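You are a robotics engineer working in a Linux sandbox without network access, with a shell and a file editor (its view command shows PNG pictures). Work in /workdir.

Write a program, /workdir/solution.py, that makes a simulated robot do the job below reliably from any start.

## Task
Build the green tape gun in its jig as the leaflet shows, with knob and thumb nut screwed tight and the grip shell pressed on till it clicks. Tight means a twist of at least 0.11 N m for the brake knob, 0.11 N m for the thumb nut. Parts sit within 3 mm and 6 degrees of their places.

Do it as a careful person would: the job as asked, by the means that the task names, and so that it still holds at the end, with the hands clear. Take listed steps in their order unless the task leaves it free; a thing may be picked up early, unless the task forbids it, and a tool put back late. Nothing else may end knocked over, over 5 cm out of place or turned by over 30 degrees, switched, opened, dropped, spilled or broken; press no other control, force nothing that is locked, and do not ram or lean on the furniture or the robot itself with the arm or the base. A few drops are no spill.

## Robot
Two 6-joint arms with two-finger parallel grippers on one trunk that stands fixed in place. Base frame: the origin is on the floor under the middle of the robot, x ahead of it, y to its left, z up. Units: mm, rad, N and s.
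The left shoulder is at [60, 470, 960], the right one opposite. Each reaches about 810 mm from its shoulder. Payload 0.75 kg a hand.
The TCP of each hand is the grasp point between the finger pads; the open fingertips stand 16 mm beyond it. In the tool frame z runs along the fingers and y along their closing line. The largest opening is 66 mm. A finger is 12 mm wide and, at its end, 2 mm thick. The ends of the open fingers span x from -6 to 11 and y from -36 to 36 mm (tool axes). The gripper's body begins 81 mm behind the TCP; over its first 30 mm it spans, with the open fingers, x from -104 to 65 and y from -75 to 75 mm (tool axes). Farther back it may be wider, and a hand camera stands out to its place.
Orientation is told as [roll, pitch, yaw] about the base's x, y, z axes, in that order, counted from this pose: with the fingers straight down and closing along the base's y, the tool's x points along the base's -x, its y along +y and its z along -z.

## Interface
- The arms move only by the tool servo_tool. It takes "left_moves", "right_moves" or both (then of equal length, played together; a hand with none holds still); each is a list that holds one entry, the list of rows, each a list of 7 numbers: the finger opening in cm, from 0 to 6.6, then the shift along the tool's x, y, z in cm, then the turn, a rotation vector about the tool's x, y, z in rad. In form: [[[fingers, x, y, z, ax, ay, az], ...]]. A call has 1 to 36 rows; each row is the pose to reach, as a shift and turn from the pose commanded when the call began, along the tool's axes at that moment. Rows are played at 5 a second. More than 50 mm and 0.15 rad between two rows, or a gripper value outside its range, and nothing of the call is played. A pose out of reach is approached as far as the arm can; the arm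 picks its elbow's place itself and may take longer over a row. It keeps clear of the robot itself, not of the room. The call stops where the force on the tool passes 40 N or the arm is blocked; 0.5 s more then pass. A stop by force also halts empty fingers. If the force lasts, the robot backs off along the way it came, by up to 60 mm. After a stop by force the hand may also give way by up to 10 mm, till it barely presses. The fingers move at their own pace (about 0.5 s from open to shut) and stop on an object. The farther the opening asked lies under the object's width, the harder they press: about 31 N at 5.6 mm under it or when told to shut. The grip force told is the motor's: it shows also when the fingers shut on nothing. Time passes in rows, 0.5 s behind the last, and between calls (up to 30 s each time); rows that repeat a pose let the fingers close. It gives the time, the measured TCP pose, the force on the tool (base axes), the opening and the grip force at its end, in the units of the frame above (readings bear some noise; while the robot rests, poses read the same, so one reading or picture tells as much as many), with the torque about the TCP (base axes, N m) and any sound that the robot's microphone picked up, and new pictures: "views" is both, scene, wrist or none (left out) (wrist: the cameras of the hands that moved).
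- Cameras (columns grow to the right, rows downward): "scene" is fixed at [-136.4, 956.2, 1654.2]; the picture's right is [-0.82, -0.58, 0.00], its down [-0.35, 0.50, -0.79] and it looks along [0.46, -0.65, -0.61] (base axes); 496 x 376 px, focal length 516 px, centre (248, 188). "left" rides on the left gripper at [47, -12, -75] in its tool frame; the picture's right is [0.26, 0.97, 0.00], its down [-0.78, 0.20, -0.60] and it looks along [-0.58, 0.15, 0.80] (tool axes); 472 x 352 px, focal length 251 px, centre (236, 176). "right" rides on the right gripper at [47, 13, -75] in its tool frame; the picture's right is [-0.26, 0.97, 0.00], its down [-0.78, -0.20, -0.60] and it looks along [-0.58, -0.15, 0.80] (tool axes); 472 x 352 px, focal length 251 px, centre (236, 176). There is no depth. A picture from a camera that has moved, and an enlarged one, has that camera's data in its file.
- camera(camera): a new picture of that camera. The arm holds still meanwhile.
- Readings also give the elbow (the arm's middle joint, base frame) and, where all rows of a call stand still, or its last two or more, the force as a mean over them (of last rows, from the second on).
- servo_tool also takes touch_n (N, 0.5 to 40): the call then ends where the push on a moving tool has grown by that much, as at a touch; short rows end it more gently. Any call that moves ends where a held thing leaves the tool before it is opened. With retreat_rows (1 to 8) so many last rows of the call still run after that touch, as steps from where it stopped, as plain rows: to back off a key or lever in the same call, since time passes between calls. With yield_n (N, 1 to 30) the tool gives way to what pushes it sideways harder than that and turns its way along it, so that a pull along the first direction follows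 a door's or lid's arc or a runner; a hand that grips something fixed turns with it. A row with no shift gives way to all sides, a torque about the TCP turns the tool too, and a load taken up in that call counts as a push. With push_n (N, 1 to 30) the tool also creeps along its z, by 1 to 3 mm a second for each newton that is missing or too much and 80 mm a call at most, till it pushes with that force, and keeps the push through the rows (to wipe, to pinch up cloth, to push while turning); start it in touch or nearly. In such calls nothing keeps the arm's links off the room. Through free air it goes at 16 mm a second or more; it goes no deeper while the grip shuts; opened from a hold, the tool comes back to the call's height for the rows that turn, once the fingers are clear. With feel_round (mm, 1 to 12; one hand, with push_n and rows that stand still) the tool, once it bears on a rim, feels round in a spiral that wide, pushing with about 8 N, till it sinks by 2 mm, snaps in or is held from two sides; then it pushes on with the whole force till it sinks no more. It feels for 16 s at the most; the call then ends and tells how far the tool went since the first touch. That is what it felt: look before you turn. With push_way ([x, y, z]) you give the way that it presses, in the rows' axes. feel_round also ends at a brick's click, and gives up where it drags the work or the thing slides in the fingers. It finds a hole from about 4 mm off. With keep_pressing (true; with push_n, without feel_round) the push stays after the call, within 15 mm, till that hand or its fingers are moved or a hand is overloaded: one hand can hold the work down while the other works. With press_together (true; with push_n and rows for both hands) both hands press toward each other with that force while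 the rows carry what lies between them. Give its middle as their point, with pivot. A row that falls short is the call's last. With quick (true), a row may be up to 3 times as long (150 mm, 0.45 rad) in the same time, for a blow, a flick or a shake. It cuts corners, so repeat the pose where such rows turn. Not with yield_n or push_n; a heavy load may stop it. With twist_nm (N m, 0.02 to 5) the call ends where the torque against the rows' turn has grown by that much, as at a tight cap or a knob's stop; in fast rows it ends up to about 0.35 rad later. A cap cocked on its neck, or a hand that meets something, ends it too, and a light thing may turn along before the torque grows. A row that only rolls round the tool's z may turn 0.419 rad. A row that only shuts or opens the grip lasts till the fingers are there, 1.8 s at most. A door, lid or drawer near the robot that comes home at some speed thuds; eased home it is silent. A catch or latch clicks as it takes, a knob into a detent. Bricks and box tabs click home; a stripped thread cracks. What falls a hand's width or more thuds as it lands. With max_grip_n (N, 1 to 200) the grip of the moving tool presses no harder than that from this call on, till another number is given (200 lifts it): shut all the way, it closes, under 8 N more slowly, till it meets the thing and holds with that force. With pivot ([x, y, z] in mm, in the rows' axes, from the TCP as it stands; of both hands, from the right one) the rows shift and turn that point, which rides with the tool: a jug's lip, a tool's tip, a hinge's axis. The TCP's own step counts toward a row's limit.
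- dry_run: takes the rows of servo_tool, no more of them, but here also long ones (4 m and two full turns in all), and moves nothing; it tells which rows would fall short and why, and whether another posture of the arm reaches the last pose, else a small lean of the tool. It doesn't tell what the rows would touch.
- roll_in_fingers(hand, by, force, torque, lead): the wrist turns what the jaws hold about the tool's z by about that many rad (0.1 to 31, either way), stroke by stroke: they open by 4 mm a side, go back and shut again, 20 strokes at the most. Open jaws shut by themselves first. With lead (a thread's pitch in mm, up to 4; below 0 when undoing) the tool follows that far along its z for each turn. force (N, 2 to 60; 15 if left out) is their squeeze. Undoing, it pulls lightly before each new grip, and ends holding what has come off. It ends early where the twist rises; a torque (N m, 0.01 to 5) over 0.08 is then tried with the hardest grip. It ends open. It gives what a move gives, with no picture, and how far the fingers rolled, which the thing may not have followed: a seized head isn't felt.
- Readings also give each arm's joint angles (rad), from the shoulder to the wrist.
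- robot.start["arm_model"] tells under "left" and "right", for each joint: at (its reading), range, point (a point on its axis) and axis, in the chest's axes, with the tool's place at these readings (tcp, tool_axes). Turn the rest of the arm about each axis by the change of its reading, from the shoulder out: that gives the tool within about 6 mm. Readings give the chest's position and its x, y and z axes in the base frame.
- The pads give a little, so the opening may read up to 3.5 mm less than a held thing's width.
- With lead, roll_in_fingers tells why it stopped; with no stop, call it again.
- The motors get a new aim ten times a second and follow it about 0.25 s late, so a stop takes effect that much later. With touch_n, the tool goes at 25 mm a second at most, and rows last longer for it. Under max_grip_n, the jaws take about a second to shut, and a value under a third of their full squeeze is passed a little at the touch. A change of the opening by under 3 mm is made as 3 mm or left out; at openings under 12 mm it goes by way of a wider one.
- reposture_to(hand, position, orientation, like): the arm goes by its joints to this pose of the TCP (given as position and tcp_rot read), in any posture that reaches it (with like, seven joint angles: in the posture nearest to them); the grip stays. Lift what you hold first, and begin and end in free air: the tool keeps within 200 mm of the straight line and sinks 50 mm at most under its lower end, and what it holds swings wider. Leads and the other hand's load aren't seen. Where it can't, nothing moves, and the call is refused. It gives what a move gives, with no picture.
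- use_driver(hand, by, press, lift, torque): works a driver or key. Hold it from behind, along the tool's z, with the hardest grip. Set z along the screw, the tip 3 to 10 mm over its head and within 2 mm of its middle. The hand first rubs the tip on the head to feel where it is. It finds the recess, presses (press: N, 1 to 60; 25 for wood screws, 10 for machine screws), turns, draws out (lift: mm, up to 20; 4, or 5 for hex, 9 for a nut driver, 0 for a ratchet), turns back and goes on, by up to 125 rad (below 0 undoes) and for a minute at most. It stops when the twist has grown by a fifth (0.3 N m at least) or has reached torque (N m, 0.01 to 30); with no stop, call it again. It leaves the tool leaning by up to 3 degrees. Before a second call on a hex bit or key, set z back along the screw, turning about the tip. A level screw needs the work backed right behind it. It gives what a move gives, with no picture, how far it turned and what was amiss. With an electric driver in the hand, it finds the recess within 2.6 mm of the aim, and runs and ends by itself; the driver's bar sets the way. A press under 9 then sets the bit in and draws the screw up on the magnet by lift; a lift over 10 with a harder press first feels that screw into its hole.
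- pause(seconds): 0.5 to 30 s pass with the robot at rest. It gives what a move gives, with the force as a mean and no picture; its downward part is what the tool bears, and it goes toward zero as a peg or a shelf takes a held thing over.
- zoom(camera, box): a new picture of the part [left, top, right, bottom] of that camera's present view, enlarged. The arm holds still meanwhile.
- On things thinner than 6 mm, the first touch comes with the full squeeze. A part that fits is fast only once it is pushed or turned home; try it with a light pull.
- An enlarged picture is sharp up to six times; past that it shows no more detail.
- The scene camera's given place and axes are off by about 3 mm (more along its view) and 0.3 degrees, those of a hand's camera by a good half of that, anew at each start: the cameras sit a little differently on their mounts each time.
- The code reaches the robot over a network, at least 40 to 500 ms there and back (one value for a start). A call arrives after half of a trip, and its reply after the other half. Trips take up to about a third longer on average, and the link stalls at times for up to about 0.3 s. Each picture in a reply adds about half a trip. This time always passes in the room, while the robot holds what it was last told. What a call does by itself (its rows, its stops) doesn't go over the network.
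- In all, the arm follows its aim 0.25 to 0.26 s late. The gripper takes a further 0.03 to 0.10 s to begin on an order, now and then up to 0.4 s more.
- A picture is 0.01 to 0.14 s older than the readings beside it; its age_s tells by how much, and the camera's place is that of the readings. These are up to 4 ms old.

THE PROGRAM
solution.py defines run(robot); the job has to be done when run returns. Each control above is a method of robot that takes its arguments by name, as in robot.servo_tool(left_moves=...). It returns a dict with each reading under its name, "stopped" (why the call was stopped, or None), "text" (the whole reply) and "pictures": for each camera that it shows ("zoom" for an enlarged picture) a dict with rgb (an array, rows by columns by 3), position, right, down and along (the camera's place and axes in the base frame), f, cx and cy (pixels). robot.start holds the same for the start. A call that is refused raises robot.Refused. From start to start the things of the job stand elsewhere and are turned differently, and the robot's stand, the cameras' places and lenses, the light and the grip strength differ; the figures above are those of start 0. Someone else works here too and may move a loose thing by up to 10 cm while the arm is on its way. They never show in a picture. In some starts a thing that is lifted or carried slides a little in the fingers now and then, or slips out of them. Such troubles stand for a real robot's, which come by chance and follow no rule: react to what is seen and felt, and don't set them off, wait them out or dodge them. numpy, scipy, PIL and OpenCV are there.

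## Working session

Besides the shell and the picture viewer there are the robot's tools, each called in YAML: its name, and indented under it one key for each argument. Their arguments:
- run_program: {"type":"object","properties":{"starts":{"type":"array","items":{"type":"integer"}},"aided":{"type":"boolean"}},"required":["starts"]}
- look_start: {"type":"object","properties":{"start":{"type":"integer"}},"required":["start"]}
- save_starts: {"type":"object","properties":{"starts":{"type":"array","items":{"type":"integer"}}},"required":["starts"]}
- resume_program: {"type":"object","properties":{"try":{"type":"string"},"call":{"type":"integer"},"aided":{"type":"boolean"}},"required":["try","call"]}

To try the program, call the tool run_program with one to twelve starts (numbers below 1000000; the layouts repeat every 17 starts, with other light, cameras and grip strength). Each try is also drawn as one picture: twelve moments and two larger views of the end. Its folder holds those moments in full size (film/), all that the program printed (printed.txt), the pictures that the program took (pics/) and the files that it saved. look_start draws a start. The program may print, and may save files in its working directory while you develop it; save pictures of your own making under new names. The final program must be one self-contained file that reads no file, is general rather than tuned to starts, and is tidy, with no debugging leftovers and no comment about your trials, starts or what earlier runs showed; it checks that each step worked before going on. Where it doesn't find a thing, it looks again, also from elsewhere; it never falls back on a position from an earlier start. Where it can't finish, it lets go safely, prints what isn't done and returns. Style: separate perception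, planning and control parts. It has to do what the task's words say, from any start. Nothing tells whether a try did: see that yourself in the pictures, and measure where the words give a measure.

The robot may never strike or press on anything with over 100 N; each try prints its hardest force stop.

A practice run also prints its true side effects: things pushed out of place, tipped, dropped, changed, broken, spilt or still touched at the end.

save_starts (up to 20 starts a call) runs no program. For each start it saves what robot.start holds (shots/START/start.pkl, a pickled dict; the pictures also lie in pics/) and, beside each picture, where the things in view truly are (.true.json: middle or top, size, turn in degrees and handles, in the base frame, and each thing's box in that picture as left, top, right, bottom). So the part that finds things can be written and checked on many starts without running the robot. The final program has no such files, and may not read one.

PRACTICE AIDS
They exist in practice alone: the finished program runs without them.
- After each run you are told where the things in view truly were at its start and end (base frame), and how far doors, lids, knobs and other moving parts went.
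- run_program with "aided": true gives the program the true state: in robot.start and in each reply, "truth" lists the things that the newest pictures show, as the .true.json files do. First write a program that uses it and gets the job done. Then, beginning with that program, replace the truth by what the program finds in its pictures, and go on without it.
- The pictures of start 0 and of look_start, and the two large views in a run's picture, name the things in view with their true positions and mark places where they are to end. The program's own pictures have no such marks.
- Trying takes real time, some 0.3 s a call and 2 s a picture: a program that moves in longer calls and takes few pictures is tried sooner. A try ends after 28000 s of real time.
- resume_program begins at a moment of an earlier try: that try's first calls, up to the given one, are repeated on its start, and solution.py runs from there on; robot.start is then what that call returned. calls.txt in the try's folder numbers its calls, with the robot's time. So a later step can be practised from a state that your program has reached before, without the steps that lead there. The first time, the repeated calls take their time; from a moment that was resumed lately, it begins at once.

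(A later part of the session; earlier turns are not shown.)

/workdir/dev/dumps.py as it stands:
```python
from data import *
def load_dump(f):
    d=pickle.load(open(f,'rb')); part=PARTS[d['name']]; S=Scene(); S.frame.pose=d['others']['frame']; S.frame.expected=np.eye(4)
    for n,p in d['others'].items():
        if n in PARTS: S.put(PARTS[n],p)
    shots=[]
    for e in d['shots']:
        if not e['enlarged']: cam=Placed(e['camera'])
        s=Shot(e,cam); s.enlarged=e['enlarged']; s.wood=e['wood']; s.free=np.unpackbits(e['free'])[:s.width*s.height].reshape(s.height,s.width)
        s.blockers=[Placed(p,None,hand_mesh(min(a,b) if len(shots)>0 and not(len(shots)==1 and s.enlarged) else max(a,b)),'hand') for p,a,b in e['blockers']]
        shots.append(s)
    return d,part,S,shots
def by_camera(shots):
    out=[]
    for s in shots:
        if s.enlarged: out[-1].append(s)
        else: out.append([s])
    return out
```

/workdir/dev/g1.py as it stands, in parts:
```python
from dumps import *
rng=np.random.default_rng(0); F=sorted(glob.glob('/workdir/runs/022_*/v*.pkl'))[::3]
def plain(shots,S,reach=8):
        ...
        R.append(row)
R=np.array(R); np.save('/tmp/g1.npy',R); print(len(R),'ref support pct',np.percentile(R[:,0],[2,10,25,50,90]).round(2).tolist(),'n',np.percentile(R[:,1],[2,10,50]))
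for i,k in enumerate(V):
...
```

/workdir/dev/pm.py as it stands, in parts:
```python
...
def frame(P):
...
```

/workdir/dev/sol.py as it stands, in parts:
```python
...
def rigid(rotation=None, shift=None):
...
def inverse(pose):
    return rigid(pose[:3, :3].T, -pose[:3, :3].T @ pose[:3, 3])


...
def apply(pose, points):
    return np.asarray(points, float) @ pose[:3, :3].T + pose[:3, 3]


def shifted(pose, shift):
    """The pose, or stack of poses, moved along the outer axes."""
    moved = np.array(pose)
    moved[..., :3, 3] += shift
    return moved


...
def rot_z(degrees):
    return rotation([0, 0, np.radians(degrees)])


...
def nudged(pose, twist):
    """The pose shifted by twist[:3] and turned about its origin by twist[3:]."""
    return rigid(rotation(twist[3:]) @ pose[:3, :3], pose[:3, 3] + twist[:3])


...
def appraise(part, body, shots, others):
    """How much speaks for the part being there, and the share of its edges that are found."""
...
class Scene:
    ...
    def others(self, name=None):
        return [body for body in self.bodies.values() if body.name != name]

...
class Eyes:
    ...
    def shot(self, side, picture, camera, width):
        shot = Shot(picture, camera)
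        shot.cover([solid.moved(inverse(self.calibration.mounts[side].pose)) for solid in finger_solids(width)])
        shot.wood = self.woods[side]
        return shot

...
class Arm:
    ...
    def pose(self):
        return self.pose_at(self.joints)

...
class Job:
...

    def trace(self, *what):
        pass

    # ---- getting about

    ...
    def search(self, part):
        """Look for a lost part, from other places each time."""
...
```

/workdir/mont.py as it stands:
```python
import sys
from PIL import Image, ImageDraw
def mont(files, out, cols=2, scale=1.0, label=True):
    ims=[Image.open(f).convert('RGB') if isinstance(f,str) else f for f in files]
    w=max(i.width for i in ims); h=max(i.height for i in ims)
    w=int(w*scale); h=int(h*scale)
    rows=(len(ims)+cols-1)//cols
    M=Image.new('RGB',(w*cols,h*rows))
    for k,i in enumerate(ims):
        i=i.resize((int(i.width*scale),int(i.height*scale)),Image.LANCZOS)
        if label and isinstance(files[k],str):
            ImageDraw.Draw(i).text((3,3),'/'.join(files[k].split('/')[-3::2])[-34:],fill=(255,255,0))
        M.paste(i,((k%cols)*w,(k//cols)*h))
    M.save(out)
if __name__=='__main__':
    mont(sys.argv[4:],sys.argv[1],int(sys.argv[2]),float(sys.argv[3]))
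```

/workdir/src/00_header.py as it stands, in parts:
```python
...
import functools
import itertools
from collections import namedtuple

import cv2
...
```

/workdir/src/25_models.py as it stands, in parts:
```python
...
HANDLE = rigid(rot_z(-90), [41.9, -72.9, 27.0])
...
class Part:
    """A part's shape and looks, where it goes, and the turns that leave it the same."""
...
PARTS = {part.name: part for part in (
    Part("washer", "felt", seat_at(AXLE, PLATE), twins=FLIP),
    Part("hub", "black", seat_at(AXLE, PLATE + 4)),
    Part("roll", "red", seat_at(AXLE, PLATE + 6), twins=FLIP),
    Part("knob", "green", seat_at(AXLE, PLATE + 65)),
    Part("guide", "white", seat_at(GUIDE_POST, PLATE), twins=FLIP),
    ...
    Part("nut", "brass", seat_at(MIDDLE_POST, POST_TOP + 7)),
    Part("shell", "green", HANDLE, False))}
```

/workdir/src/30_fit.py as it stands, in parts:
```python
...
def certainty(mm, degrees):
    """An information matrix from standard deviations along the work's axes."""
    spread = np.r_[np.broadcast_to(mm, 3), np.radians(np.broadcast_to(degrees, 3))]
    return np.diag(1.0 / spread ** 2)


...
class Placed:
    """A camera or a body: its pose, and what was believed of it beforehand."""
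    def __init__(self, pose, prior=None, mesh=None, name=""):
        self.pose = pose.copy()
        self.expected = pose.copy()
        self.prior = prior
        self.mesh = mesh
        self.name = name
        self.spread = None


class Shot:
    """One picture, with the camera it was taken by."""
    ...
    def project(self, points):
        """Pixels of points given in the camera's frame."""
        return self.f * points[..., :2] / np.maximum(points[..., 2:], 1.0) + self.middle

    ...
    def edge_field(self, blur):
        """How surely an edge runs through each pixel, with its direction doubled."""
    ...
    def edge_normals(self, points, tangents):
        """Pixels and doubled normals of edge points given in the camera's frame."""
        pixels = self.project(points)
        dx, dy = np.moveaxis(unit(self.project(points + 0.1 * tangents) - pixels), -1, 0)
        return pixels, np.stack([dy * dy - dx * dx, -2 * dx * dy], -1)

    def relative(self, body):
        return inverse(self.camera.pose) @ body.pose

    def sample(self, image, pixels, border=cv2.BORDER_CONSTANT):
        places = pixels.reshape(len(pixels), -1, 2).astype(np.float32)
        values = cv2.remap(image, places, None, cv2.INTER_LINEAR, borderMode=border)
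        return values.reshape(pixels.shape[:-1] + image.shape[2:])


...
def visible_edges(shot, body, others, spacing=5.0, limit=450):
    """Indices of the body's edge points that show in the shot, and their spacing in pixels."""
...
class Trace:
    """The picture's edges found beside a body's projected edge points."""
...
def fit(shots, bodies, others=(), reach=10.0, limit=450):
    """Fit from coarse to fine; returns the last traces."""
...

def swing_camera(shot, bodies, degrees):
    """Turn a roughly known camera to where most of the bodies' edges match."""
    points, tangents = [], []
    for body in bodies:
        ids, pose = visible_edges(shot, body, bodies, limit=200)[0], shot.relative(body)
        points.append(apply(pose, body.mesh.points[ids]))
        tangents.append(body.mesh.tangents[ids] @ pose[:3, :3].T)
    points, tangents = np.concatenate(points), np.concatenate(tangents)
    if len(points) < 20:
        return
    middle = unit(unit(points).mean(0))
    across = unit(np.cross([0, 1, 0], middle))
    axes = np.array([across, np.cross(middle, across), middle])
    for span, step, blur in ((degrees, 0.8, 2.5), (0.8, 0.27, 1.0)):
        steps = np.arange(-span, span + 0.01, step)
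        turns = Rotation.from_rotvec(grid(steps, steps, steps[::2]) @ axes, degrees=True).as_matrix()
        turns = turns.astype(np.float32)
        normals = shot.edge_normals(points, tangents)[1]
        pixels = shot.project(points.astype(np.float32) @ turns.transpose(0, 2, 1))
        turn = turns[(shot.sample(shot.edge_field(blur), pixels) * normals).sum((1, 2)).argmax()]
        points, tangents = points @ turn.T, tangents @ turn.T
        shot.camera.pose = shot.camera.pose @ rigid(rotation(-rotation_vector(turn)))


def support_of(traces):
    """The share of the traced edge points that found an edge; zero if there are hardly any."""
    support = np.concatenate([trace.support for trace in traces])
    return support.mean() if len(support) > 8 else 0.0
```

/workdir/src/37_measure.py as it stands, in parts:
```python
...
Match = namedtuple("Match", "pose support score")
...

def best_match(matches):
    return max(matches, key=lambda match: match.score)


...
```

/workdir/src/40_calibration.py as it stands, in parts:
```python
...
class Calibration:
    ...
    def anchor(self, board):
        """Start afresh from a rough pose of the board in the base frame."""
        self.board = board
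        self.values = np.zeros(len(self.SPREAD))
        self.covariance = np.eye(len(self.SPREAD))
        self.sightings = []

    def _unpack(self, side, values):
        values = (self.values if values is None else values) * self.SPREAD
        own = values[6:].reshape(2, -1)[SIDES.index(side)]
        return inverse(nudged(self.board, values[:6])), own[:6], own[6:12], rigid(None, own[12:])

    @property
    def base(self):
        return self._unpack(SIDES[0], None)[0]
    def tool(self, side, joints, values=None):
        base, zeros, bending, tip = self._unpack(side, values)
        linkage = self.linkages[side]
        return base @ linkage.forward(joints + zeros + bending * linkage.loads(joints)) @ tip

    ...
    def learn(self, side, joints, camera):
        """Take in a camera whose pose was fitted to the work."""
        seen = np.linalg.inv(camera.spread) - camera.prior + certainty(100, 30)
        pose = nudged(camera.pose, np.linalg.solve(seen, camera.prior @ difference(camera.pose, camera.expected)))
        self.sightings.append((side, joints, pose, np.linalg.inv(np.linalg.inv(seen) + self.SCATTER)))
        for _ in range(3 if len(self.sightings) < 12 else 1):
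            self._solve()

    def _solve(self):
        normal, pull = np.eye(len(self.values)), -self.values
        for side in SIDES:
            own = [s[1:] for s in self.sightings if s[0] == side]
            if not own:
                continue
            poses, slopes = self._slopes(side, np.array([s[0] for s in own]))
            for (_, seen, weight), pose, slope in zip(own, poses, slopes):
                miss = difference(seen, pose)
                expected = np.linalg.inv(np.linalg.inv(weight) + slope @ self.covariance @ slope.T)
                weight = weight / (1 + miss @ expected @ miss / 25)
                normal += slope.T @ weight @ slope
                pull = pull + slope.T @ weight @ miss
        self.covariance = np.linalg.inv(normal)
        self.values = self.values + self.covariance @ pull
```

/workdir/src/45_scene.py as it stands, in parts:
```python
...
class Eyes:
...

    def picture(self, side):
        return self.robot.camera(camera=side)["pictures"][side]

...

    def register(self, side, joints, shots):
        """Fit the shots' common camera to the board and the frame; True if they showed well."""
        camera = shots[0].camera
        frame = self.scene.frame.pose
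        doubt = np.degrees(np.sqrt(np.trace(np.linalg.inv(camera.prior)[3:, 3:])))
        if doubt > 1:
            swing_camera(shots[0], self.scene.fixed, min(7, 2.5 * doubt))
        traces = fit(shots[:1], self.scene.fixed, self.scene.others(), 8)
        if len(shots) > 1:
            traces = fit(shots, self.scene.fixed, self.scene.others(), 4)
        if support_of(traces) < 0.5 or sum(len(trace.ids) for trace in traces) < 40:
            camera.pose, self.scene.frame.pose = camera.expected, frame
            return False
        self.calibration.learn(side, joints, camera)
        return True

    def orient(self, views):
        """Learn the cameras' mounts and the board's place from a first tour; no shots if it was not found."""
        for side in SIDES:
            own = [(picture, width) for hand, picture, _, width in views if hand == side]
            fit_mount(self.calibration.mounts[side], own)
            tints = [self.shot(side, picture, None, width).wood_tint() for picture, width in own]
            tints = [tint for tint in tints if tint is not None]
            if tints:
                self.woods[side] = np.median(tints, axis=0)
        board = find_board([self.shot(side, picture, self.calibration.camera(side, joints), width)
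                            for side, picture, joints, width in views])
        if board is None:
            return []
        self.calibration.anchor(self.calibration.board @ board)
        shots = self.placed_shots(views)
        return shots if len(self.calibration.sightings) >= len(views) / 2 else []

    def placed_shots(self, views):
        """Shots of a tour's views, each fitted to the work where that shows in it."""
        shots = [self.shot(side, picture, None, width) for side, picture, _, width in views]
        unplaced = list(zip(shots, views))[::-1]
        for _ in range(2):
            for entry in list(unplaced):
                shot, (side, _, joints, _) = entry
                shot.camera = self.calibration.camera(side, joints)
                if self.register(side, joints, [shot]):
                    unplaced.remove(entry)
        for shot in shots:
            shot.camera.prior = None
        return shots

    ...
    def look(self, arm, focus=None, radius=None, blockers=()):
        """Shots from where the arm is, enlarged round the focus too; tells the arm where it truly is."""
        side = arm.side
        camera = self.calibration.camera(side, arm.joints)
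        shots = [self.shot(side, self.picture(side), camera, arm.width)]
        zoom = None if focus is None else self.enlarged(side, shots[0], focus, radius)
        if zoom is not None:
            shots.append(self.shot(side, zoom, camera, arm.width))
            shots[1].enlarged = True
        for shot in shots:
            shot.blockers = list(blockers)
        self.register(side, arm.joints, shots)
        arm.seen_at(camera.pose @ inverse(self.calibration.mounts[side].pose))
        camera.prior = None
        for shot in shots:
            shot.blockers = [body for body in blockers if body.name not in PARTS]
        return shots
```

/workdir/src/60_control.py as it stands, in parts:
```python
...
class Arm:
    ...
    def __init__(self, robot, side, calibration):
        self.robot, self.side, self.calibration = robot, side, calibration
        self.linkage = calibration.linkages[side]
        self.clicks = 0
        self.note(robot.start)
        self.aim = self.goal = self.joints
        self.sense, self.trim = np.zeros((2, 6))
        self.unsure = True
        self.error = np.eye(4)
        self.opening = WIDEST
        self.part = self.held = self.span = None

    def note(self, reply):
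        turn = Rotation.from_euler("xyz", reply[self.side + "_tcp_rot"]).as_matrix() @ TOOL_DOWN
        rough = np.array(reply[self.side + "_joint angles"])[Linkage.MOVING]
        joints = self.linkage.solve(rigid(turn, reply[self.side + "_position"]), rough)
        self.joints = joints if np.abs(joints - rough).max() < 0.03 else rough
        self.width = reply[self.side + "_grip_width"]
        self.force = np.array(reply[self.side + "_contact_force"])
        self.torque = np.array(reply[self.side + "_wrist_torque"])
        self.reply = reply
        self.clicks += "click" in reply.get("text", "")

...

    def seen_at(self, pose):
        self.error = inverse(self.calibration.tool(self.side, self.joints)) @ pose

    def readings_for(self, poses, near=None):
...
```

```bash
cd /workdir && cat runs/022_*/trace.txt | grep -E " v[0-9]+ sup" | awk '{k=$3" "$4; s[k]=s[k]" "$7} END{for(k in s) print k, s[k]}' | sort | cut -c1-220; python3 mont.py /tmp/m.png 3 1.3 runs/022_start13/v064b* runs/022_start13/v064c* runs/022_start13/v066b* runs/022_start13/v066c* runs/022_start13/v060b* runs/022_start13/v061a*
```

```text
held cheek  0.85 0.71 0.70 0.71 0.80 0.73 0.78 0.76 0.76 0.68 0.77 0.75 0.71
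held guide  0.75 0.73 0.72 0.63 0.67 0.66 0.70 0.70 0.57 0.59
held hub  0.71 0.70 0.68 0.75 0.69 0.69 0.68 0.71 0.63 0.65 0.58
held knob  0.79 0.81 0.77 0.78 0.80 0.76 0.43 0.76 0.62 0.76 0.66
held nut  0.77 0.67 0.62 0.44 0.74 0.70 0.68 0.70 0.58 0.64 0.61
held roll  0.77 0.77 0.77 0.78 0.80 0.76 0.74 0.77 0.82 0.72 0.74 0.74
held rubber  0.76 0.69 0.73 0.72 0.72 0.73 0.79 0.78 0.69 0.79 0.77 0.77
held shell  0.53 0.61 0.64 0.65 0.67 0.57 0.59 0.49 0.48 0.83 0.65 0.67 0.66 0.78 0.70 0.69 0.71
held washer  0.66 0.66 0.71 0.69 0.72 0.72 0.71 0.77 0.73 0.65 0.64 0.69 0.46 0.68 0.75 0.73
held wiper  0.77 0.69 0.76 0.75 0.74 0.71 0.77 0.69 0.48 0.73 0.76 0.74 0.74 0.70 0.72 0.65 0.63
lying cheek  0.85 0.83 0.82 0.80
lying guide  0.73 0.70 0.71
lying hub  0.64 0.72 0.75
lying knob  0.77 0.78 0.78 0.79
lying nut  0.80 0.75 0.75
lying roll  0.78 0.79 0.84
lying rubber  0.75 0.74 0.72
lying shell  0.71 0.75 0.79 0.74 0.82 0.79
lying washer  0.66 0.76 0.73 0.68 0.77 0.79
lying wiper  0.73 0.84 0.71 0.74 0.73
offered cheek  0.72 0.67 0.77
offered rubber  0.65
offered wiper  0.75 0.82 0.77 0.80
seated cheek  0.71 0.77 0.73
seated guide  0.72 0.75 0.70
seated hub  0.70 0.66 0.64
seated knob  0.76 0.72 0.75 0.76 0.74 0.74
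seated nut  0.58 0.69 0.73 0.72 0.70 0.75
seated roll  0.83 0.81 0.77
seated rubber  0.73 0.73 0.68
seated shell  0.56 0.33 0.58 0.67 0.71 0.53
seated washer  0.71 0.71 0.69
seated wiper  0.72 0.72 0.66
```

View /tmp/m.png

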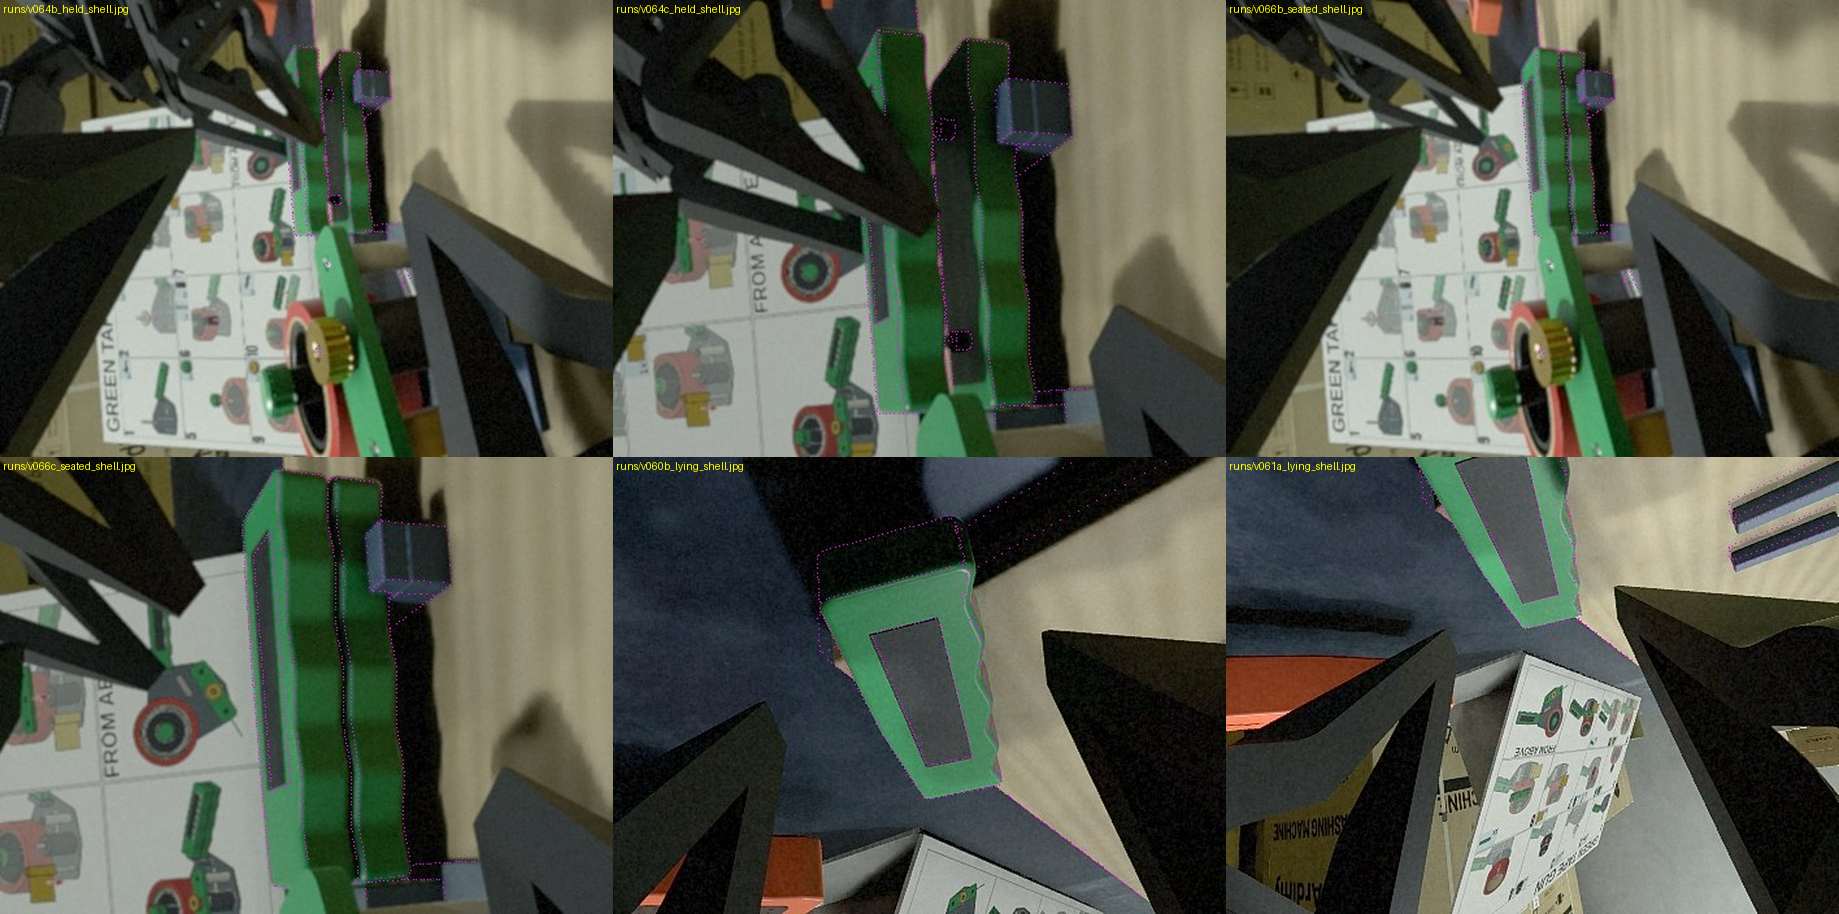

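```bash
cd /workdir && for s in 2 6 13; do echo "--- $s"; sed -n '/checkpoint wiper/,/checkpoint cheek/p' runs/022_start$s/trace.txt | grep -v "lower\|line up" | cut -c1-150 | sed 's/  */ /g' | head -24; done
```

```text
--- 2
== checkpoint wiper call 401 cpu 101
[405 1010s] lying wiper v38 sup 0.84 sc 10.2 [ 27.5 -385.9 -7.6] tilt 91 ([28, -386, -9], 90, -5) n2
[410 1020s] at grasp wiper right [0.2 0. 0.5]
[412 1023s] shut wiper 51.3 51.5
[415 1025s] held wiper v39 sup 0.71 sc 8.2 [ 28.9 -386.2 30.2] tilt 91 ([28, -387, 30], 90, -5) n2 in [20.7 0.3 19.7] w 51.3
[415 1025s] move wiper right hand over
[421 1043s] offered wiper v40 sup 0.82 sc 4.2 [-40.1 24.9 180.9] tilt 69 ([-40, 24, 180], 111, -69) n2 in [20.7 0.3 19.7] w 51.3
[438 1080s] at grasp wiper left [ 3.5 3.1 -0. ]
[440 1083s] shut wiper 0.0 13.8
[447 1097s] held wiper v41 sup 0.77 sc 7.6 [-41.1 11.7 198.1] tilt 68 ([-42, 12, 198], 111, -27) n2 in [16.3 -0.1 -0.2] w 51.2
!! wiper: the other hand could not take it over
[447 1097s] move wiper right hand over
[453 1128s] offered wiper v42 sup 0.77 sc 2.9 [-25. -10.2 190.1] tilt 170 ([-25, -10, 191], 10, 98) n2 in [16.3 -0.1 -0.2] w 51.2
[455 1134s] at grasp wiper left [-0.1 -0.7 -1.1]
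[457 1137s] shut wiper 13.5 13.8
[463 1140s] held wiper v43 sup 0.69 sc 3.2 [-24.9 -9.7 192.3] tilt 170 ([-24, -10, 192], 10, 98) n4 in [27.6 -0.3 6.3] w 13.5
[465 1152s] move wiper left set down
[468 1168s] held wiper v44 sup 0.48 sc -0.3 [-109.1 257.3 28.5] tilt 166 ([-107, 247, 26], 2, -89) n1 in [ 7.4 -2.7 28.4] w 12.1
[475 1182s] lying wiper v45 sup 0.71 sc 4.1 [-107. 245.1 17.6] tilt 2 ([-109, 249, 25], 3, -86) n2
[478 1187s] lying wiper v46 sup 0.74 sc 6.0 [-107.6 247.8 20.7] tilt 1 ([-109, 249, 25], 3, -86) n2
[480 1192s] at grasp wiper left [-1.1 0.4 0.6]
[482 1195s] shut wiper 13.4 13.8
[485 1197s] held wiper v47 sup 0.73 sc 5.6 [-104.5 246.6 61.5] tilt 3 ([-106, 249, 65], 5, -86) n2 in [24.4 0.7 18.2] w 13.4
[485 1197s] move wiper left seat
--- 6
== checkpoint wiper call 388 cpu 98
[392 957s] lying wiper v35 sup 0.73 sc 9.0 [ -7.9 -337.5 5.3] tilt 89 ([-8, -337, 5], 90, 180) n2
[398 968s] at grasp wiper right [ 0.7 -0.4 0.4]
[400 971s] shut wiper 13.1 13.8
[403 974s] held wiper v36 sup 0.70 sc 5.7 [ -7.2 -338.1 42.3] tilt 90 ([-8, -339, 44], 90, 179) n2 in [ 4. -19.6 20.9] w 13.1
[403 974s] move wiper right hand over
[409 992s] offered wiper v37 sup 0.80 sc 8.1 [-105.4 -13.9 171.3] tilt 67 ([-106, -14, 171], 113, 16) n2 in [ 4. -19.6 20.9] w 13.1
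[411 997s] at grasp wiper left [ 0.6 -0.2 0.9]
[413 1000s] shut wiper 13.7 13.8
[419 1003s] held wiper v38 sup 0.72 sc 5.6 [-105.9 -13.5 171.5] tilt 67 ([-106, -14, 172], 113, 17) n4 in [25.6 0.5 12.9] w 13.7
[420 1011s] move wiper left seat
[427 1027s] held wiper v39 sup 0.65 sc 3.9 [-59.6 73.4 90.1] tilt 1 ([-59, 73, 89], 180, -62) n3 in [26.3 0. 12.4] w 13.5
[434 1037s] held wiper v40 sup 0.63 sc 3.6 [-59. 71.9 84.9] tilt 0 ([-59, 71, 84], 179, -61) n3 in [26.4 -0.1 12.2] w 13.5
[451 1061s] seated wiper v41 sup 0.66 sc 5.1 [-58.4 73.1 29.2] tilt 0 ([-58, 72, 29], 180, -61) n4
== checkpoint cheek call 451 cpu 109
--- 13
== checkpoint wiper call 452 cpu 104
[456 994s] lying wiper v38 sup 0.73 sc 6.7 [ -9.9 -252.5 7.5] tilt 89 ([-11, -256, 9], 90, -127) n2
[459 1000s] at grasp wiper right [-0.1 0.9 1.1]
[461 1002s] shut wiper 51.4 51.5
[464 1004s] held wiper v39 sup 0.77 sc 5.5 [ -7.8 -249.8 46.7] tilt 89 ([-10, -257, 49], 90, -127) n2 in [-15.7 0.8 26.5] w 51.4
[464 1004s] move wiper right hand over
[469 1018s] offered wiper v40 sup 0.75 sc 5.5 [-87.9 71.2 187.7] tilt 21 ([-91, 72, 188], 163, -43) n2 in [-15.7 0.8 26.5] w 51.4
[471 1022s] at grasp wiper left [-1. -0.1 -0.9]
[473 1024s] shut wiper 13.7 13.8
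[478 1028s] held wiper v41 sup 0.69 sc 3.2 [-91.7 72.4 188.8] tilt 19 ([-90, 70, 189], 161, -43) n3 in [16.9 0.3 -8.6] w 13.7
[480 1038s] move wiper left seat
[486 1049s] held wiper v42 sup 0.76 sc 4.8 [-55.8 72.3 90.2] tilt 1 ([-56, 72, 90], 180, -62) n3 in [15.6 0.5 -7.3] w 13.3
[491 1053s] held wiper v43 sup 0.75 sc 4.3 [-58.7 70.9 95. ] tilt 1 ([-59, 70, 95], 179, -62) n3 in [15.4 0.5 -7.6] w 13.3
[498 1061s] held wiper v44 sup 0.74 sc 4.7 [-58.6 72. 80.1] tilt 4 ([-58, 71, 80], 176, -61) n3 in [16.9 0.1 -5.7] w 13.3
[516 1081s] seated wiper v45 sup 0.72 sc 5.3 [-58.2 71.9 29.2] tilt 1 ([-58, 71, 29], 179, -62) n4
== checkpoint cheek call 516 cpu 114
```

```bash
cd /workdir/dev && cat > g2.py <<'EOF'
from dumps import *
rng=np.random.default_rng(0); F=sorted(glob.glob('/workdir/runs/022_*/v*.pkl'))[::3]
DRAWS=np.random.default_rng(1).standard_normal((12000,6)).astype(np.float32)
def guesses(shot,bodies,count=3,widen=1.5,blur=2.5):
    camera=shot.camera; first=camera.expected
    ids=[visible_edges(shot,b,bodies,limit=120)[0] for b in bodies]
    points=np.concatenate([apply(b.pose,b.mesh.points[i]) for b,i in zip(bodies,ids)])
    tangents=np.concatenate([b.mesh.tangents[i]@b.pose[:3,:3].T for b,i in zip(bodies,ids)])
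    pixels,normals=shot.edge_normals(apply(inverse(first),points),tangents@first[:3,:3])
    axes=widen*np.linalg.cholesky(np.linalg.inv(camera.prior)+np.linalg.inv(certainty(2,.5))).T
    slopes=np.float32([(shot.project(apply(inverse(nudged(first,.01*a)),points))-pixels)*100 for a in axes])
    def scores(draws,blur):
        moved=np.float32(pixels)+np.tensordot(draws,slopes,1)
        return shot.sample(shot.edge_field(blur),moved).reshape(len(draws),-1)@np.float32(normals).ravel()
    best=DRAWS[np.argsort(-scores(DRAWS,4.0))[:24]]
    for size,b in ((.3,2.5),(.12,1.3)):
        near=best[:,None]+size*DRAWS[:250]; s=scores(near.reshape(-1,6),b).reshape(len(best),-1); best=near[np.arange(len(best)),s.argmax(1)][np.argsort(-s.max(1))]
    out=[]
    for d in best:
        if all(np.abs(np.tensordot(d-o,slopes,1)).mean()>2 for o in out): out.append(d)
    return [nudged(first,d@axes) for d in out[:count]]
mode=sys.argv[1]; R=[]; T=0
for f in F:
    d,part,S,shots=load_dump(f)
    for own in by_camera(shots):
        cam=own[0].camera; ref=cam.pose.copy(); own[0].blockers.append(Placed(d['pose'],None,part.mesh)); S.frame.prior=None
        tr=[Trace(own[0],b,S.others(),3) for b in S.fixed]; s0=support_of(tr); n=sum(len(t.ids) for t in tr)
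        if mode=='a': start=nudged(ref,np.r_[rng.normal(0,3.5,3),np.radians(rng.normal(0,.9,3))]); prior=certainty(1.6,.4)
        else:
            start=rigid(rot_z(rng.normal(0,2)),[*rng.normal(0,9,2),0])@nudged(ref,np.r_[rng.normal(0,1.2,3),np.radians(rng.normal(0,.3,3))]); J=np.zeros((6,3)); J[0,0]=J[1,1]=8; J[:3,2]=np.cross(UP,ref[:3,3])*np.radians(2); J[5,2]=np.radians(2)
            prior=np.linalg.inv(np.linalg.inv(certainty(1.6,.4))+J@J.T)
        row=[s0,n]; cam.pose=start.copy(); cam.expected=start.copy(); cam.prior=prior
        t=time.process_time(); G=guesses(own[0],S.fixed); T+=time.process_time()-t
        for g in ([start]+G+G[-1:]*3)[:4]:
            cam.pose=g.copy(); tr=fit(own[:1],S.fixed,S.others(),8 if g is start else 6)
            pt=apply(d['pose'],part.mesh.centre); e=np.linalg.norm(apply(cam.pose@inverse(ref),pt)-pt); row+=[support_of(tr),e]
        R.append(row)
R=np.array(R); print(len(R),'ref support pct',np.percentile(R[:,0],[2,10,25,50,90]).round(2).tolist(),f't {T/len(R):.2f}')
for c in ((0,),(1,),(0,1),(0,1,2),(0,1,2,3)):
    s=R[:,[2+2*i for i in c]]; e=R[:,[3+2*i for i in c]][np.arange(len(R)),s.argmax(1)]; print(c,(s.max(1)<R[:,0]-.05).mean().round(3).tolist(),(e>2).mean().round(3).tolist())
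for r in R[(s.max(1)<R[:,0]-.05)|(e>2)]: print(r.round(2).tolist())
EOF
(OMP_NUM_THREADS=1 python3 g2.py a > /tmp/a.txt &  OMP_NUM_THREADS=1 python3 g2.py b > /tmp/b.txt; wait); cat /tmp/a.txt /tmp/b.txt
```

```text
Traceback (most recent call last):
  File "/workdir/dev/g2.py", line 33, in <module>
    t=time.process_time(); G=guesses(own[0],S.fixed); T+=time.process_time()-t
                             ~~~~~~~^^^^^^^^^^^^^^^^
  File "/workdir/dev/g2.py", line 15, in guesses
    best=DRAWS[np.argsort(-scores(DRAWS,4.0))[:24]]
                           ~~~~~~^^^^^^^^^^^
  File "/workdir/dev/g2.py", line 14, in scores
    return shot.sample(shot.edge_field(blur),moved).reshape(len(draws),-1)@np.float32(normals).ravel()
           ~~~~~~~~~~~^^^^^^^^^^^^^^^^^^^^^^^^^^^^^
  File "/workdir/dev/sol.py", line 640, in sample
    values = cv2.remap(image, places, None, cv2.INTER_LINEAR, borderMode=border)
cv2.error: OpenCV(4.12.0) /io/opencv/modules/imgproc/src/imgwarp.cpp:1703: error: (-215:Assertion failed) !_map1.empty() in function 'remap'

Traceback (most recent call last):
  File "/workdir/dev/g2.py", line 33, in <module>
    t=time.process_time(); G=guesses(own[0],S.fixed); T+=time.process_time()-t
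                             ~~~~~~~^^^^^^^^^^^^^^^^
  File "/workdir/dev/g2.py", line 15, in guesses
    best=DRAWS[np.argsort(-scores(DRAWS,4.0))[:24]]
                           ~~~~~~^^^^^^^^^^^
  File "/workdir/dev/g2.py", line 14, in scores
    return shot.sample(shot.edge_field(blur),moved).reshape(len(draws),-1)@np.float32(normals).ravel()
           ~~~~~~~~~~~^^^^^^^^^^^^^^^^^^^^^^^^^^^^^
  File "/workdir/dev/sol.py", line 640, in sample
    values = cv2.remap(image, places, None, cv2.INTER_LINEAR, borderMode=border)
cv2.error: OpenCV(4.12.0) /io/opencv/modules/imgproc/src/imgwarp.cpp:1703: error: (-215:Assertion failed) !_map1.empty() in function 'remap'
```

```bash
cd /workdir/dev && sed -i 's/^    tangents=np.concatenate/    if len(points)<30: return [first]\n    tangents=np.concatenate/' g2.py && (OMP_NUM_THREADS=1 python3 g2.py a > /tmp/a.txt &  OMP_NUM_THREADS=1 python3 g2.py b > /tmp/b.txt; wait); cat /tmp/a.txt /tmp/b.txt
```

```text
119 ref support pct [0.0, 0.72, 0.77, 0.81, 0.84] t 0.20
(0,) 0.529 0.622
(1,) 0.16 0.328
(0, 1) 0.143 0.319
(0, 1, 2) 0.126 0.303
(0, 1, 2, 3) 0.101 0.286
[0.0, 0.0, 0.0, 6.7, 0.0, 6.7, 0.0, 6.7, 0.0, 6.7]
[0.8, 148.0, 0.79, 3.06, 0.79, 3.06, 0.79, 3.06, 0.79, 3.06]
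[0.0, 0.0, 0.0, 5.92, 0.0, 5.92, 0.0, 5.92, 0.0, 5.92]
[0.78, 39.0, 0.8, 6.98, 0.8, 6.98, 0.79, 6.99, 0.79, 6.99]
[0.76, 119.0, 0.56, 7.54, 0.73, 2.79, 0.73, 2.79, 0.73, 2.79]
[0.67, 91.0, 0.65, 2.57, 0.64, 2.64, 0.61, 2.87, 0.63, 2.94]
[0.77, 158.0, 0.66, 2.0, 0.69, 1.45, 0.55, 8.86, 0.55, 8.86]
[0.82, 115.0, 0.78, 5.47, 0.79, 5.48, 0.8, 5.66, 0.8, 5.66]
[0.0, 0.0, 0.0, 4.29, 0.0, 4.29, 0.0, 4.29, 0.0, 4.29]
[0.8, 193.0, 0.76, 2.46, 0.76, 2.55, 0.73, 3.08, 0.74, 2.83]
[0.64, 124.0, 0.53, 5.73, 0.84, 3.48, 0.84, 3.48, 0.84, 3.48]
[0.77, 150.0, 0.7, 1.53, 0.7, 1.6, 0.7, 1.52, 0.7, 1.52]
[0.39, 248.0, 0.33, 10.78, 0.56, 16.15, 0.58, 16.39, 0.59, 16.32]
[0.41, 105.0, 0.4, 9.25, 0.47, 9.04, 0.47, 9.04, 0.47, 9.04]
[0.5, 157.0, 0.47, 2.77, 0.5, 10.83, 0.51, 10.67, 0.52, 11.3]
[0.46, 130.0, 0.39, 6.84, 0.42, 15.91, 0.41, 19.62, 0.39, 18.52]
[0.4, 155.0, 0.39, 11.55, 0.41, 6.35, 0.39, 13.74, 0.38, 8.96]
[0.87, 43.0, 0.87, 8.36, 0.87, 8.36, 0.87, 8.36, 0.87, 8.36]
[0.83, 33.0, 0.83, 3.79, 0.82, 3.76, 0.82, 3.76, 0.82, 3.76]
[0.87, 82.0, 0.8, 7.97, 0.79, 7.94, 0.78, 8.44, 0.78, 8.44]
[0.72, 9.0, 0.0, 2.19, 0.0, 2.19, 0.0, 2.19, 0.0, 2.19]
[0.8, 209.0, 0.42, 4.99, 0.61, 6.44, 0.62, 6.17, 0.59, 5.69]
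[0.7, 64.0, 0.56, 11.12, 0.56, 11.12, 0.56, 11.21, 0.73, 4.84]
[0.76, 81.0, 0.73, 4.07, 0.75, 3.34, 0.77, 3.27, 0.74, 4.68]
[0.81, 129.0, 0.78, 1.98, 0.79, 2.2, 0.79, 2.2, 0.79, 2.2]
[0.85, 181.0, 0.55, 9.67, 0.8, 3.91, 0.78, 3.96, 0.78, 3.96]
[0.0, 0.0, 0.0, 5.99, 0.0, 5.99, 0.0, 5.99, 0.0, 5.99]
[0.77, 161.0, 0.73, 2.91, 0.75, 3.06, 0.76, 3.13, 0.76, 3.13]
[0.82, 121.0, 0.76, 1.26, 0.75, 1.46, 0.75, 1.46, 0.75, 1.46]
[0.82, 125.0, 0.54, 3.12, 0.74, 1.34, 0.72, 1.12, 0.74, 1.43]
[0.79, 216.0, 0.5, 7.24, 0.69, 2.07, 0.64, 4.16, 0.64, 4.16]
[0.87, 39.0, 0.8, 10.13, 0.8, 10.13, 0.8, 10.13, 0.8, 10.13]
[0.81, 184.0, 0.75, 3.49, 0.75, 3.56, 0.75, 3.58, 0.75, 3.58]
[0.83, 151.0, 0.81, 2.06, 0.81, 2.1, 0.81, 2.1, 0.81, 2.1]
[0.84, 181.0, 0.44, 3.87, 0.82, 3.85, 0.82, 3.85, 0.82, 3.85]
[0.78, 117.0, 0.41, 4.34, 0.72, 4.2, 0.63, 3.91, 0.63, 3.91]
[0.77, 153.0, 0.47, 7.73, 0.7, 1.4, 0.7, 1.4, 0.7, 1.4]
[0.82, 181.0, 0.78, 5.09, 0.78, 4.94, 0.78, 4.94, 0.78, 4.94]
[0.77, 145.0, 0.34, 8.45, 0.74, 2.4, 0.74, 2.5, 0.74, 2.75]
119 ref support pct [0.0, 0.72, 0.77, 0.81, 0.84] t 0.20
(0,) 0.723 0.807
(1,) 0.134 0.269
(0, 1) 0.092 0.235
(0, 1, 2) 0.084 0.227
(0, 1, 2, 3) 0.076 0.227
[0.0, 0.0, 0.0, 8.23, 0.0, 8.23, 0.0, 8.23, 0.0, 8.23]
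[0.0, 0.0, 0.0, 18.52, 0.0, 18.52, 0.0, 18.52, 0.0, 18.52]
[0.78, 39.0, 0.29, 6.41, 0.41, 29.96, 0.4, 31.4, 0.54, 33.29]
[0.77, 197.0, 0.48, 10.87, 0.42, 44.95, 0.4, 42.47, 0.4, 39.05]
[0.82, 115.0, 0.79, 2.25, 0.65, 12.14, 0.66, 11.53, 0.66, 11.53]
[0.0, 0.0, 0.0, 6.41, 0.0, 6.41, 0.0, 6.41, 0.0, 6.41]
[0.83, 166.0, 0.47, 8.63, 0.79, 3.12, 0.8, 2.64, 0.83, 3.59]
[0.83, 199.0, 0.47, 14.64, 0.82, 2.8, 0.82, 3.81, 0.82, 1.29]
[0.64, 124.0, 0.82, 5.3, 0.84, 4.71, 0.85, 4.26, 0.85, 4.26]
[0.77, 150.0, 0.71, 0.67, 0.71, 0.36, 0.71, 0.71, 0.7, 0.56]
[0.39, 248.0, 0.36, 4.54, 0.36, 17.51, 0.38, 19.11, 0.39, 21.34]
[0.41, 105.0, 0.5, 8.97, 0.42, 11.17, 0.37, 7.77, 0.41, 8.66]
[0.5, 157.0, 0.53, 6.55, 0.63, 19.62, 0.62, 20.32, 0.64, 19.75]
[0.46, 130.0, 0.5, 2.41, 0.74, 19.39, 0.74, 19.4, 0.74, 19.54]
[0.4, 155.0, 0.41, 5.77, 0.6, 24.73, 0.56, 20.88, 0.56, 20.88]
[0.87, 43.0, 0.87, 2.73, 0.87, 2.74, 0.87, 2.74, 0.87, 2.75]
[0.83, 33.0, 0.37, 12.2, 0.85, 2.68, 0.85, 2.68, 0.85, 2.68]
[0.87, 82.0, 0.41, 19.46, 0.83, 3.48, 0.73, 12.13, 0.82, 6.19]
[0.72, 9.0, 0.0, 22.6, 0.0, 22.6, 0.0, 22.6, 0.0, 22.6]
[0.7, 64.0, 0.56, 10.4, 0.58, 10.51, 0.59, 10.33, 0.5, 12.04]
[0.76, 81.0, 0.62, 13.18, 0.84, 4.3, 0.81, 6.13, 0.81, 6.13]
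[0.0, 0.0, 0.0, 8.62, 0.0, 8.62, 0.0, 8.62, 0.0, 8.62]
[0.77, 134.0, 0.45, 23.02, 0.81, 3.84, 0.81, 3.84, 0.81, 3.84]
[0.87, 39.0, 0.87, 8.27, 0.56, 43.11, 0.49, 48.14, 0.53, 44.28]
[0.76, 360.0, 0.65, 4.75, 0.7, 0.37, 0.7, 0.37, 0.7, 0.37]
[0.77, 167.0, 0.49, 11.67, 0.78, 3.1, 0.73, 2.31, 0.76, 0.98]
[0.8, 187.0, 0.44, 23.01, 0.6, 6.26, 0.62, 4.68, 0.68, 4.92]
[0.76, 235.0, 0.45, 18.88, 0.43, 33.26, 0.43, 31.82, 0.42, 34.09]
[0.83, 91.0, 0.28, 26.62, 0.65, 14.96, 0.66, 11.19, 0.75, 6.76]
```

```bash
cd /workdir && cat > /tmp/ed.py <<'EOF'
def sub(path,old,new,count=1):
    s=open('/workdir/src/'+path).read()
    assert s.count(old)>=1 and (count==0 or s.count(old)==count),(path,old[:60],s.count(old))
    open('/workdir/src/'+path,'w').write(s.replace(old,new))
def between(path,start,end,new):
    s=open('/workdir/src/'+path).read(); i=s.index(start); j=s.index(end,i+1) if end else len(s)
    open('/workdir/src/'+path,'w').write(s[:i]+new+s[j:])
EOF
cp /tmp/ed.py dev/ed.py; cd dev && python3 - <<'EOF'
from ed import *
# ---- fit
sub('30_fit.py','''def swing_camera(shot, bodies, degrees):
    """Turn a roughly known camera to where most of the bodies' edges match."""
    points, tangents = [], []
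    for body in bodies:
        ids, pose = visible_edges(shot, body, bodies, limit=200)[0], shot.relative(body)
        points.append(apply(pose, body.mesh.points[ids]))
        tangents.append(body.mesh.tangents[ids] @ pose[:3, :3].T)
    points, tangents = np.concatenate(points), np.concatenate(tangents)
    if len(points) < 20:
''','''def edges_in_view(shot, bodies, limit):
    """Points on the bodies' visible edges and their directions, in the camera's frame."""
    points, tangents = [], []
    for body in bodies:
        ids, pose = visible_edges(shot, body, bodies, limit=limit)[0], shot.relative(body)
        points.append(apply(pose, body.mesh.points[ids]))
        tangents.append(body.mesh.tangents[ids] @ pose[:3, :3].T)
    return np.concatenate(points), np.concatenate(tangents)


def swing_camera(shot, bodies, degrees):
    """Turn a roughly known camera to where most of the bodies' edges match."""
    points, tangents = edges_in_view(shot, bodies, 200)
    if len(points) < 20:
''')
sub('30_fit.py','''def support_of(traces):''','''def likely_cameras(shot, bodies, count):
    """Distinct poses, within the doubt about the camera, from which the bodies' edges match best."""
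    pose = shot.camera.pose
    points, tangents = edges_in_view(shot, bodies, 120)
    if len(points) < 70:
        return []
    pixels, normals = shot.edge_normals(points, tangents)
    axes = 1.5 * np.linalg.cholesky(np.linalg.inv(shot.camera.prior) + np.linalg.inv(certainty(2, 0.5))).T
    slopes = np.float32([100 * (shot.project(apply(inverse(nudged(pose, axis / 100)) @ pose, points)) - pixels) for axis in axes])
    draws = np.random.default_rng(0).standard_normal((12000, 6), np.float32)

    def scores(some, blur):
        moved = np.float32(pixels) + np.tensordot(some.reshape(-1, 6), slopes, 1)
        return shot.sample(shot.edge_field(blur), moved).reshape(*some.shape[:-1], -1) @ np.float32(normals).ravel()

    best = draws[np.argsort(-scores(draws, 4.0))[:24]]
    for size, blur in ((0.3, 2.5), (0.12, 1.3)):
        near = best[:, None] + size * draws[:250]
        found = scores(near, blur)
        best = near[np.arange(len(near)), found.argmax(1)][np.argsort(-found.max(1))]
    distinct = []
    for draw in best:
        if all(np.abs(np.tensordot(draw - other, slopes, 1)).mean() > 2 for other in distinct):
            distinct.append(draw)
    return [nudged(pose, draw @ axes) for draw in distinct[:count]]


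def support_of(traces):''')
sub('30_fit.py','''        self.spread = None

''','''        self.spread = None
        self.play = None

''')
# ---- measure
between('37_measure.py','Match = ','def best_match','''Match = namedtuple("Match", "pose support score eye")


def is_sure(match):
    return match.support > 0.5 and match.score > 0


def refit(part, pose, shots, others, spread, reach=14):
    """The part's pose near the given one; the cameras give within their play so that their views can agree."""
    body = Placed(pose, spread, part.mesh, part.name)
    cameras = [shot.camera for shot in shots if not shot.enlarged]
    for camera in cameras:
        camera.expected, camera.prior = camera.pose, camera.play if len(cameras) > 1 else None
    fit([shot for shot in shots if not shot.enlarged], [body], others, reach, 200)
    traces = fit(shots, [body], others, 5, 300)
    score, eye = appraise(part, body, shots, others)[0], cameras[0].pose
    for camera in cameras:
        camera.pose, camera.prior = camera.expected, None
    supports = [support_of([trace for trace in traces if trace.shot.camera is camera]) for camera in cameras]
    return Match(body.pose, min(filter(None, supports), default=0.0), score / part.mesh.radius / len(shots), eye)


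''')
# ---- calibration
sub('40_calibration.py','''        self.covariance = np.eye(len(self.SPREAD))
        self.sightings = []
''','''        self.covariance = np.eye(len(self.SPREAD))
        self.loosen(0, 0)

    def loosen(self, mm, degrees):
        """Keep what has been learnt, but allow for the board having slid and turned by about so much."""
        slack = np.zeros(len(self.SPREAD))
        slack[[0, 1, 5]] = mm, mm, np.radians(degrees)
        self.covariance = self.covariance + np.diag(slack / self.SPREAD) ** 2
        self.belief, self.sightings = (self.values, np.linalg.inv(self.covariance)), []
''')
sub('40_calibration.py','''        normal, pull = np.eye(len(self.values)), -self.values
''','''        normal = self.belief[1].copy()
        pull = normal @ (self.belief[0] - self.values)
''')
# ---- scene
between('45_scene.py','    def register(','    def orient(','''    def register(self, side, joints, shots):
        """Fit the shots' common camera to the board and the frame; True if they showed well."""
        camera, frame, fixed = shots[0].camera, self.scene.frame, self.scene.fixed
        before = frame.pose

        def placing(start, handicap):
            camera.pose, frame.pose = start, before
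            return support_of(fit(shots[:1], fixed, self.scene.others(), 8)) - handicap, camera.pose, frame.pose

        doubt = np.degrees(np.sqrt(np.trace(np.linalg.inv(camera.prior)[3:, 3:])))
        if doubt > 2:
            swing_camera(shots[0], fixed, min(7, 2.5 * doubt))
        placings = [placing(camera.pose, 0)]
        if placings[0][0] < 0.78:
            camera.pose, frame.pose = camera.expected, before
            placings += [placing(start, 0.015) for start in likely_cameras(shots[0], fixed, 3)]
        support, camera.pose, frame.pose = max(placings, key=lambda entry: entry[0])
        traces = fit(shots, fixed, self.scene.others(), 4)
        enough = 0.55 if support == placings[0][0] else 0.66
        if max(support, support_of(traces)) < enough or sum(len(trace.ids) for trace in traces) < 40:
            camera.pose, frame.pose = camera.expected, before
            return False
        self.calibration.learn(side, joints, camera)
        return True

''')
between('45_scene.py','''        self.register(side, arm.joints, shots)
''','''        for shot in shots:
            shot.blockers = [body for body in blockers if body.name not in PARTS]''','''        placed = self.register(side, arm.joints, shots)
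        if not placed and len(edges_in_view(shots[0], self.scene.fixed, 120)[0]) > 120:
            self.calibration.loosen(7, 1.5)
            camera.prior = self.calibration.camera(side, arm.joints).prior
            placed = self.register(side, arm.joints, shots)
        self.trace(side, placed, camera)
        doubt = camera.spread if placed else np.linalg.inv(camera.prior)
        camera.play, camera.prior = np.linalg.inv(doubt + np.linalg.inv(certainty(0.25, 0.02))), None
        arm.seen_from(camera.pose)
''')
sub('45_scene.py','''    def picture(self, side):''','''    def trace(self, *what):
        pass

    def picture(self, side):''')
# ---- control
sub('60_control.py','''    def seen_at(self, pose):
        self.error = inverse(self.calibration.tool(self.side, self.joints)) @ pose
''','''    def seen_from(self, camera):
        """Take note of where the hand's camera was found to be."""
        self.error = inverse(self.calibration.tool(self.side, self.joints)) @ camera @ inverse(self.calibration.mounts[self.side].pose)
''')
sub('60_control.py','self.clicks = 0','self.clicked = False')
sub('60_control.py','''self.clicks += "click" in reply.get("text", "")''','''self.clicked |= bool(re.search(r"heard:.*(snap|click)", reply.get("text", "")))''')
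sub('00_header.py','import itertools\n','import itertools\nimport re\n')
sub('25_models.py','''Part("shell", "green", HANDLE, False)''','''Part("shell", "green", shifted(HANDLE, UP * 1.5), False)''')
EOF
grep -h "heard" ../runs/022_*/trace.txt | sed 's/<[0-9]* //' | sort | uniq -c; grep -h "<" ../runs/022_*/trace.txt | grep -v heard | sed 's/<[0-9]* //' | cut -c1-70 | sed 's/[0-9.-]\+/N/g' | sort | uniq -c | sort -rn | head
```

```text
      1    servo_tool> heard: pop
      3    servo_tool> heard: snap
      8    servo_tool> the left tool went since the first touch: [N, N, N
      5    servo_tool> stops so far: N, the hardest at N N stopped in row N (
      2    servo_tool> the right tool went since the first touch: [N, N, N
      1    servo_tool> the left tool went since the first touch: [N, N, 
```

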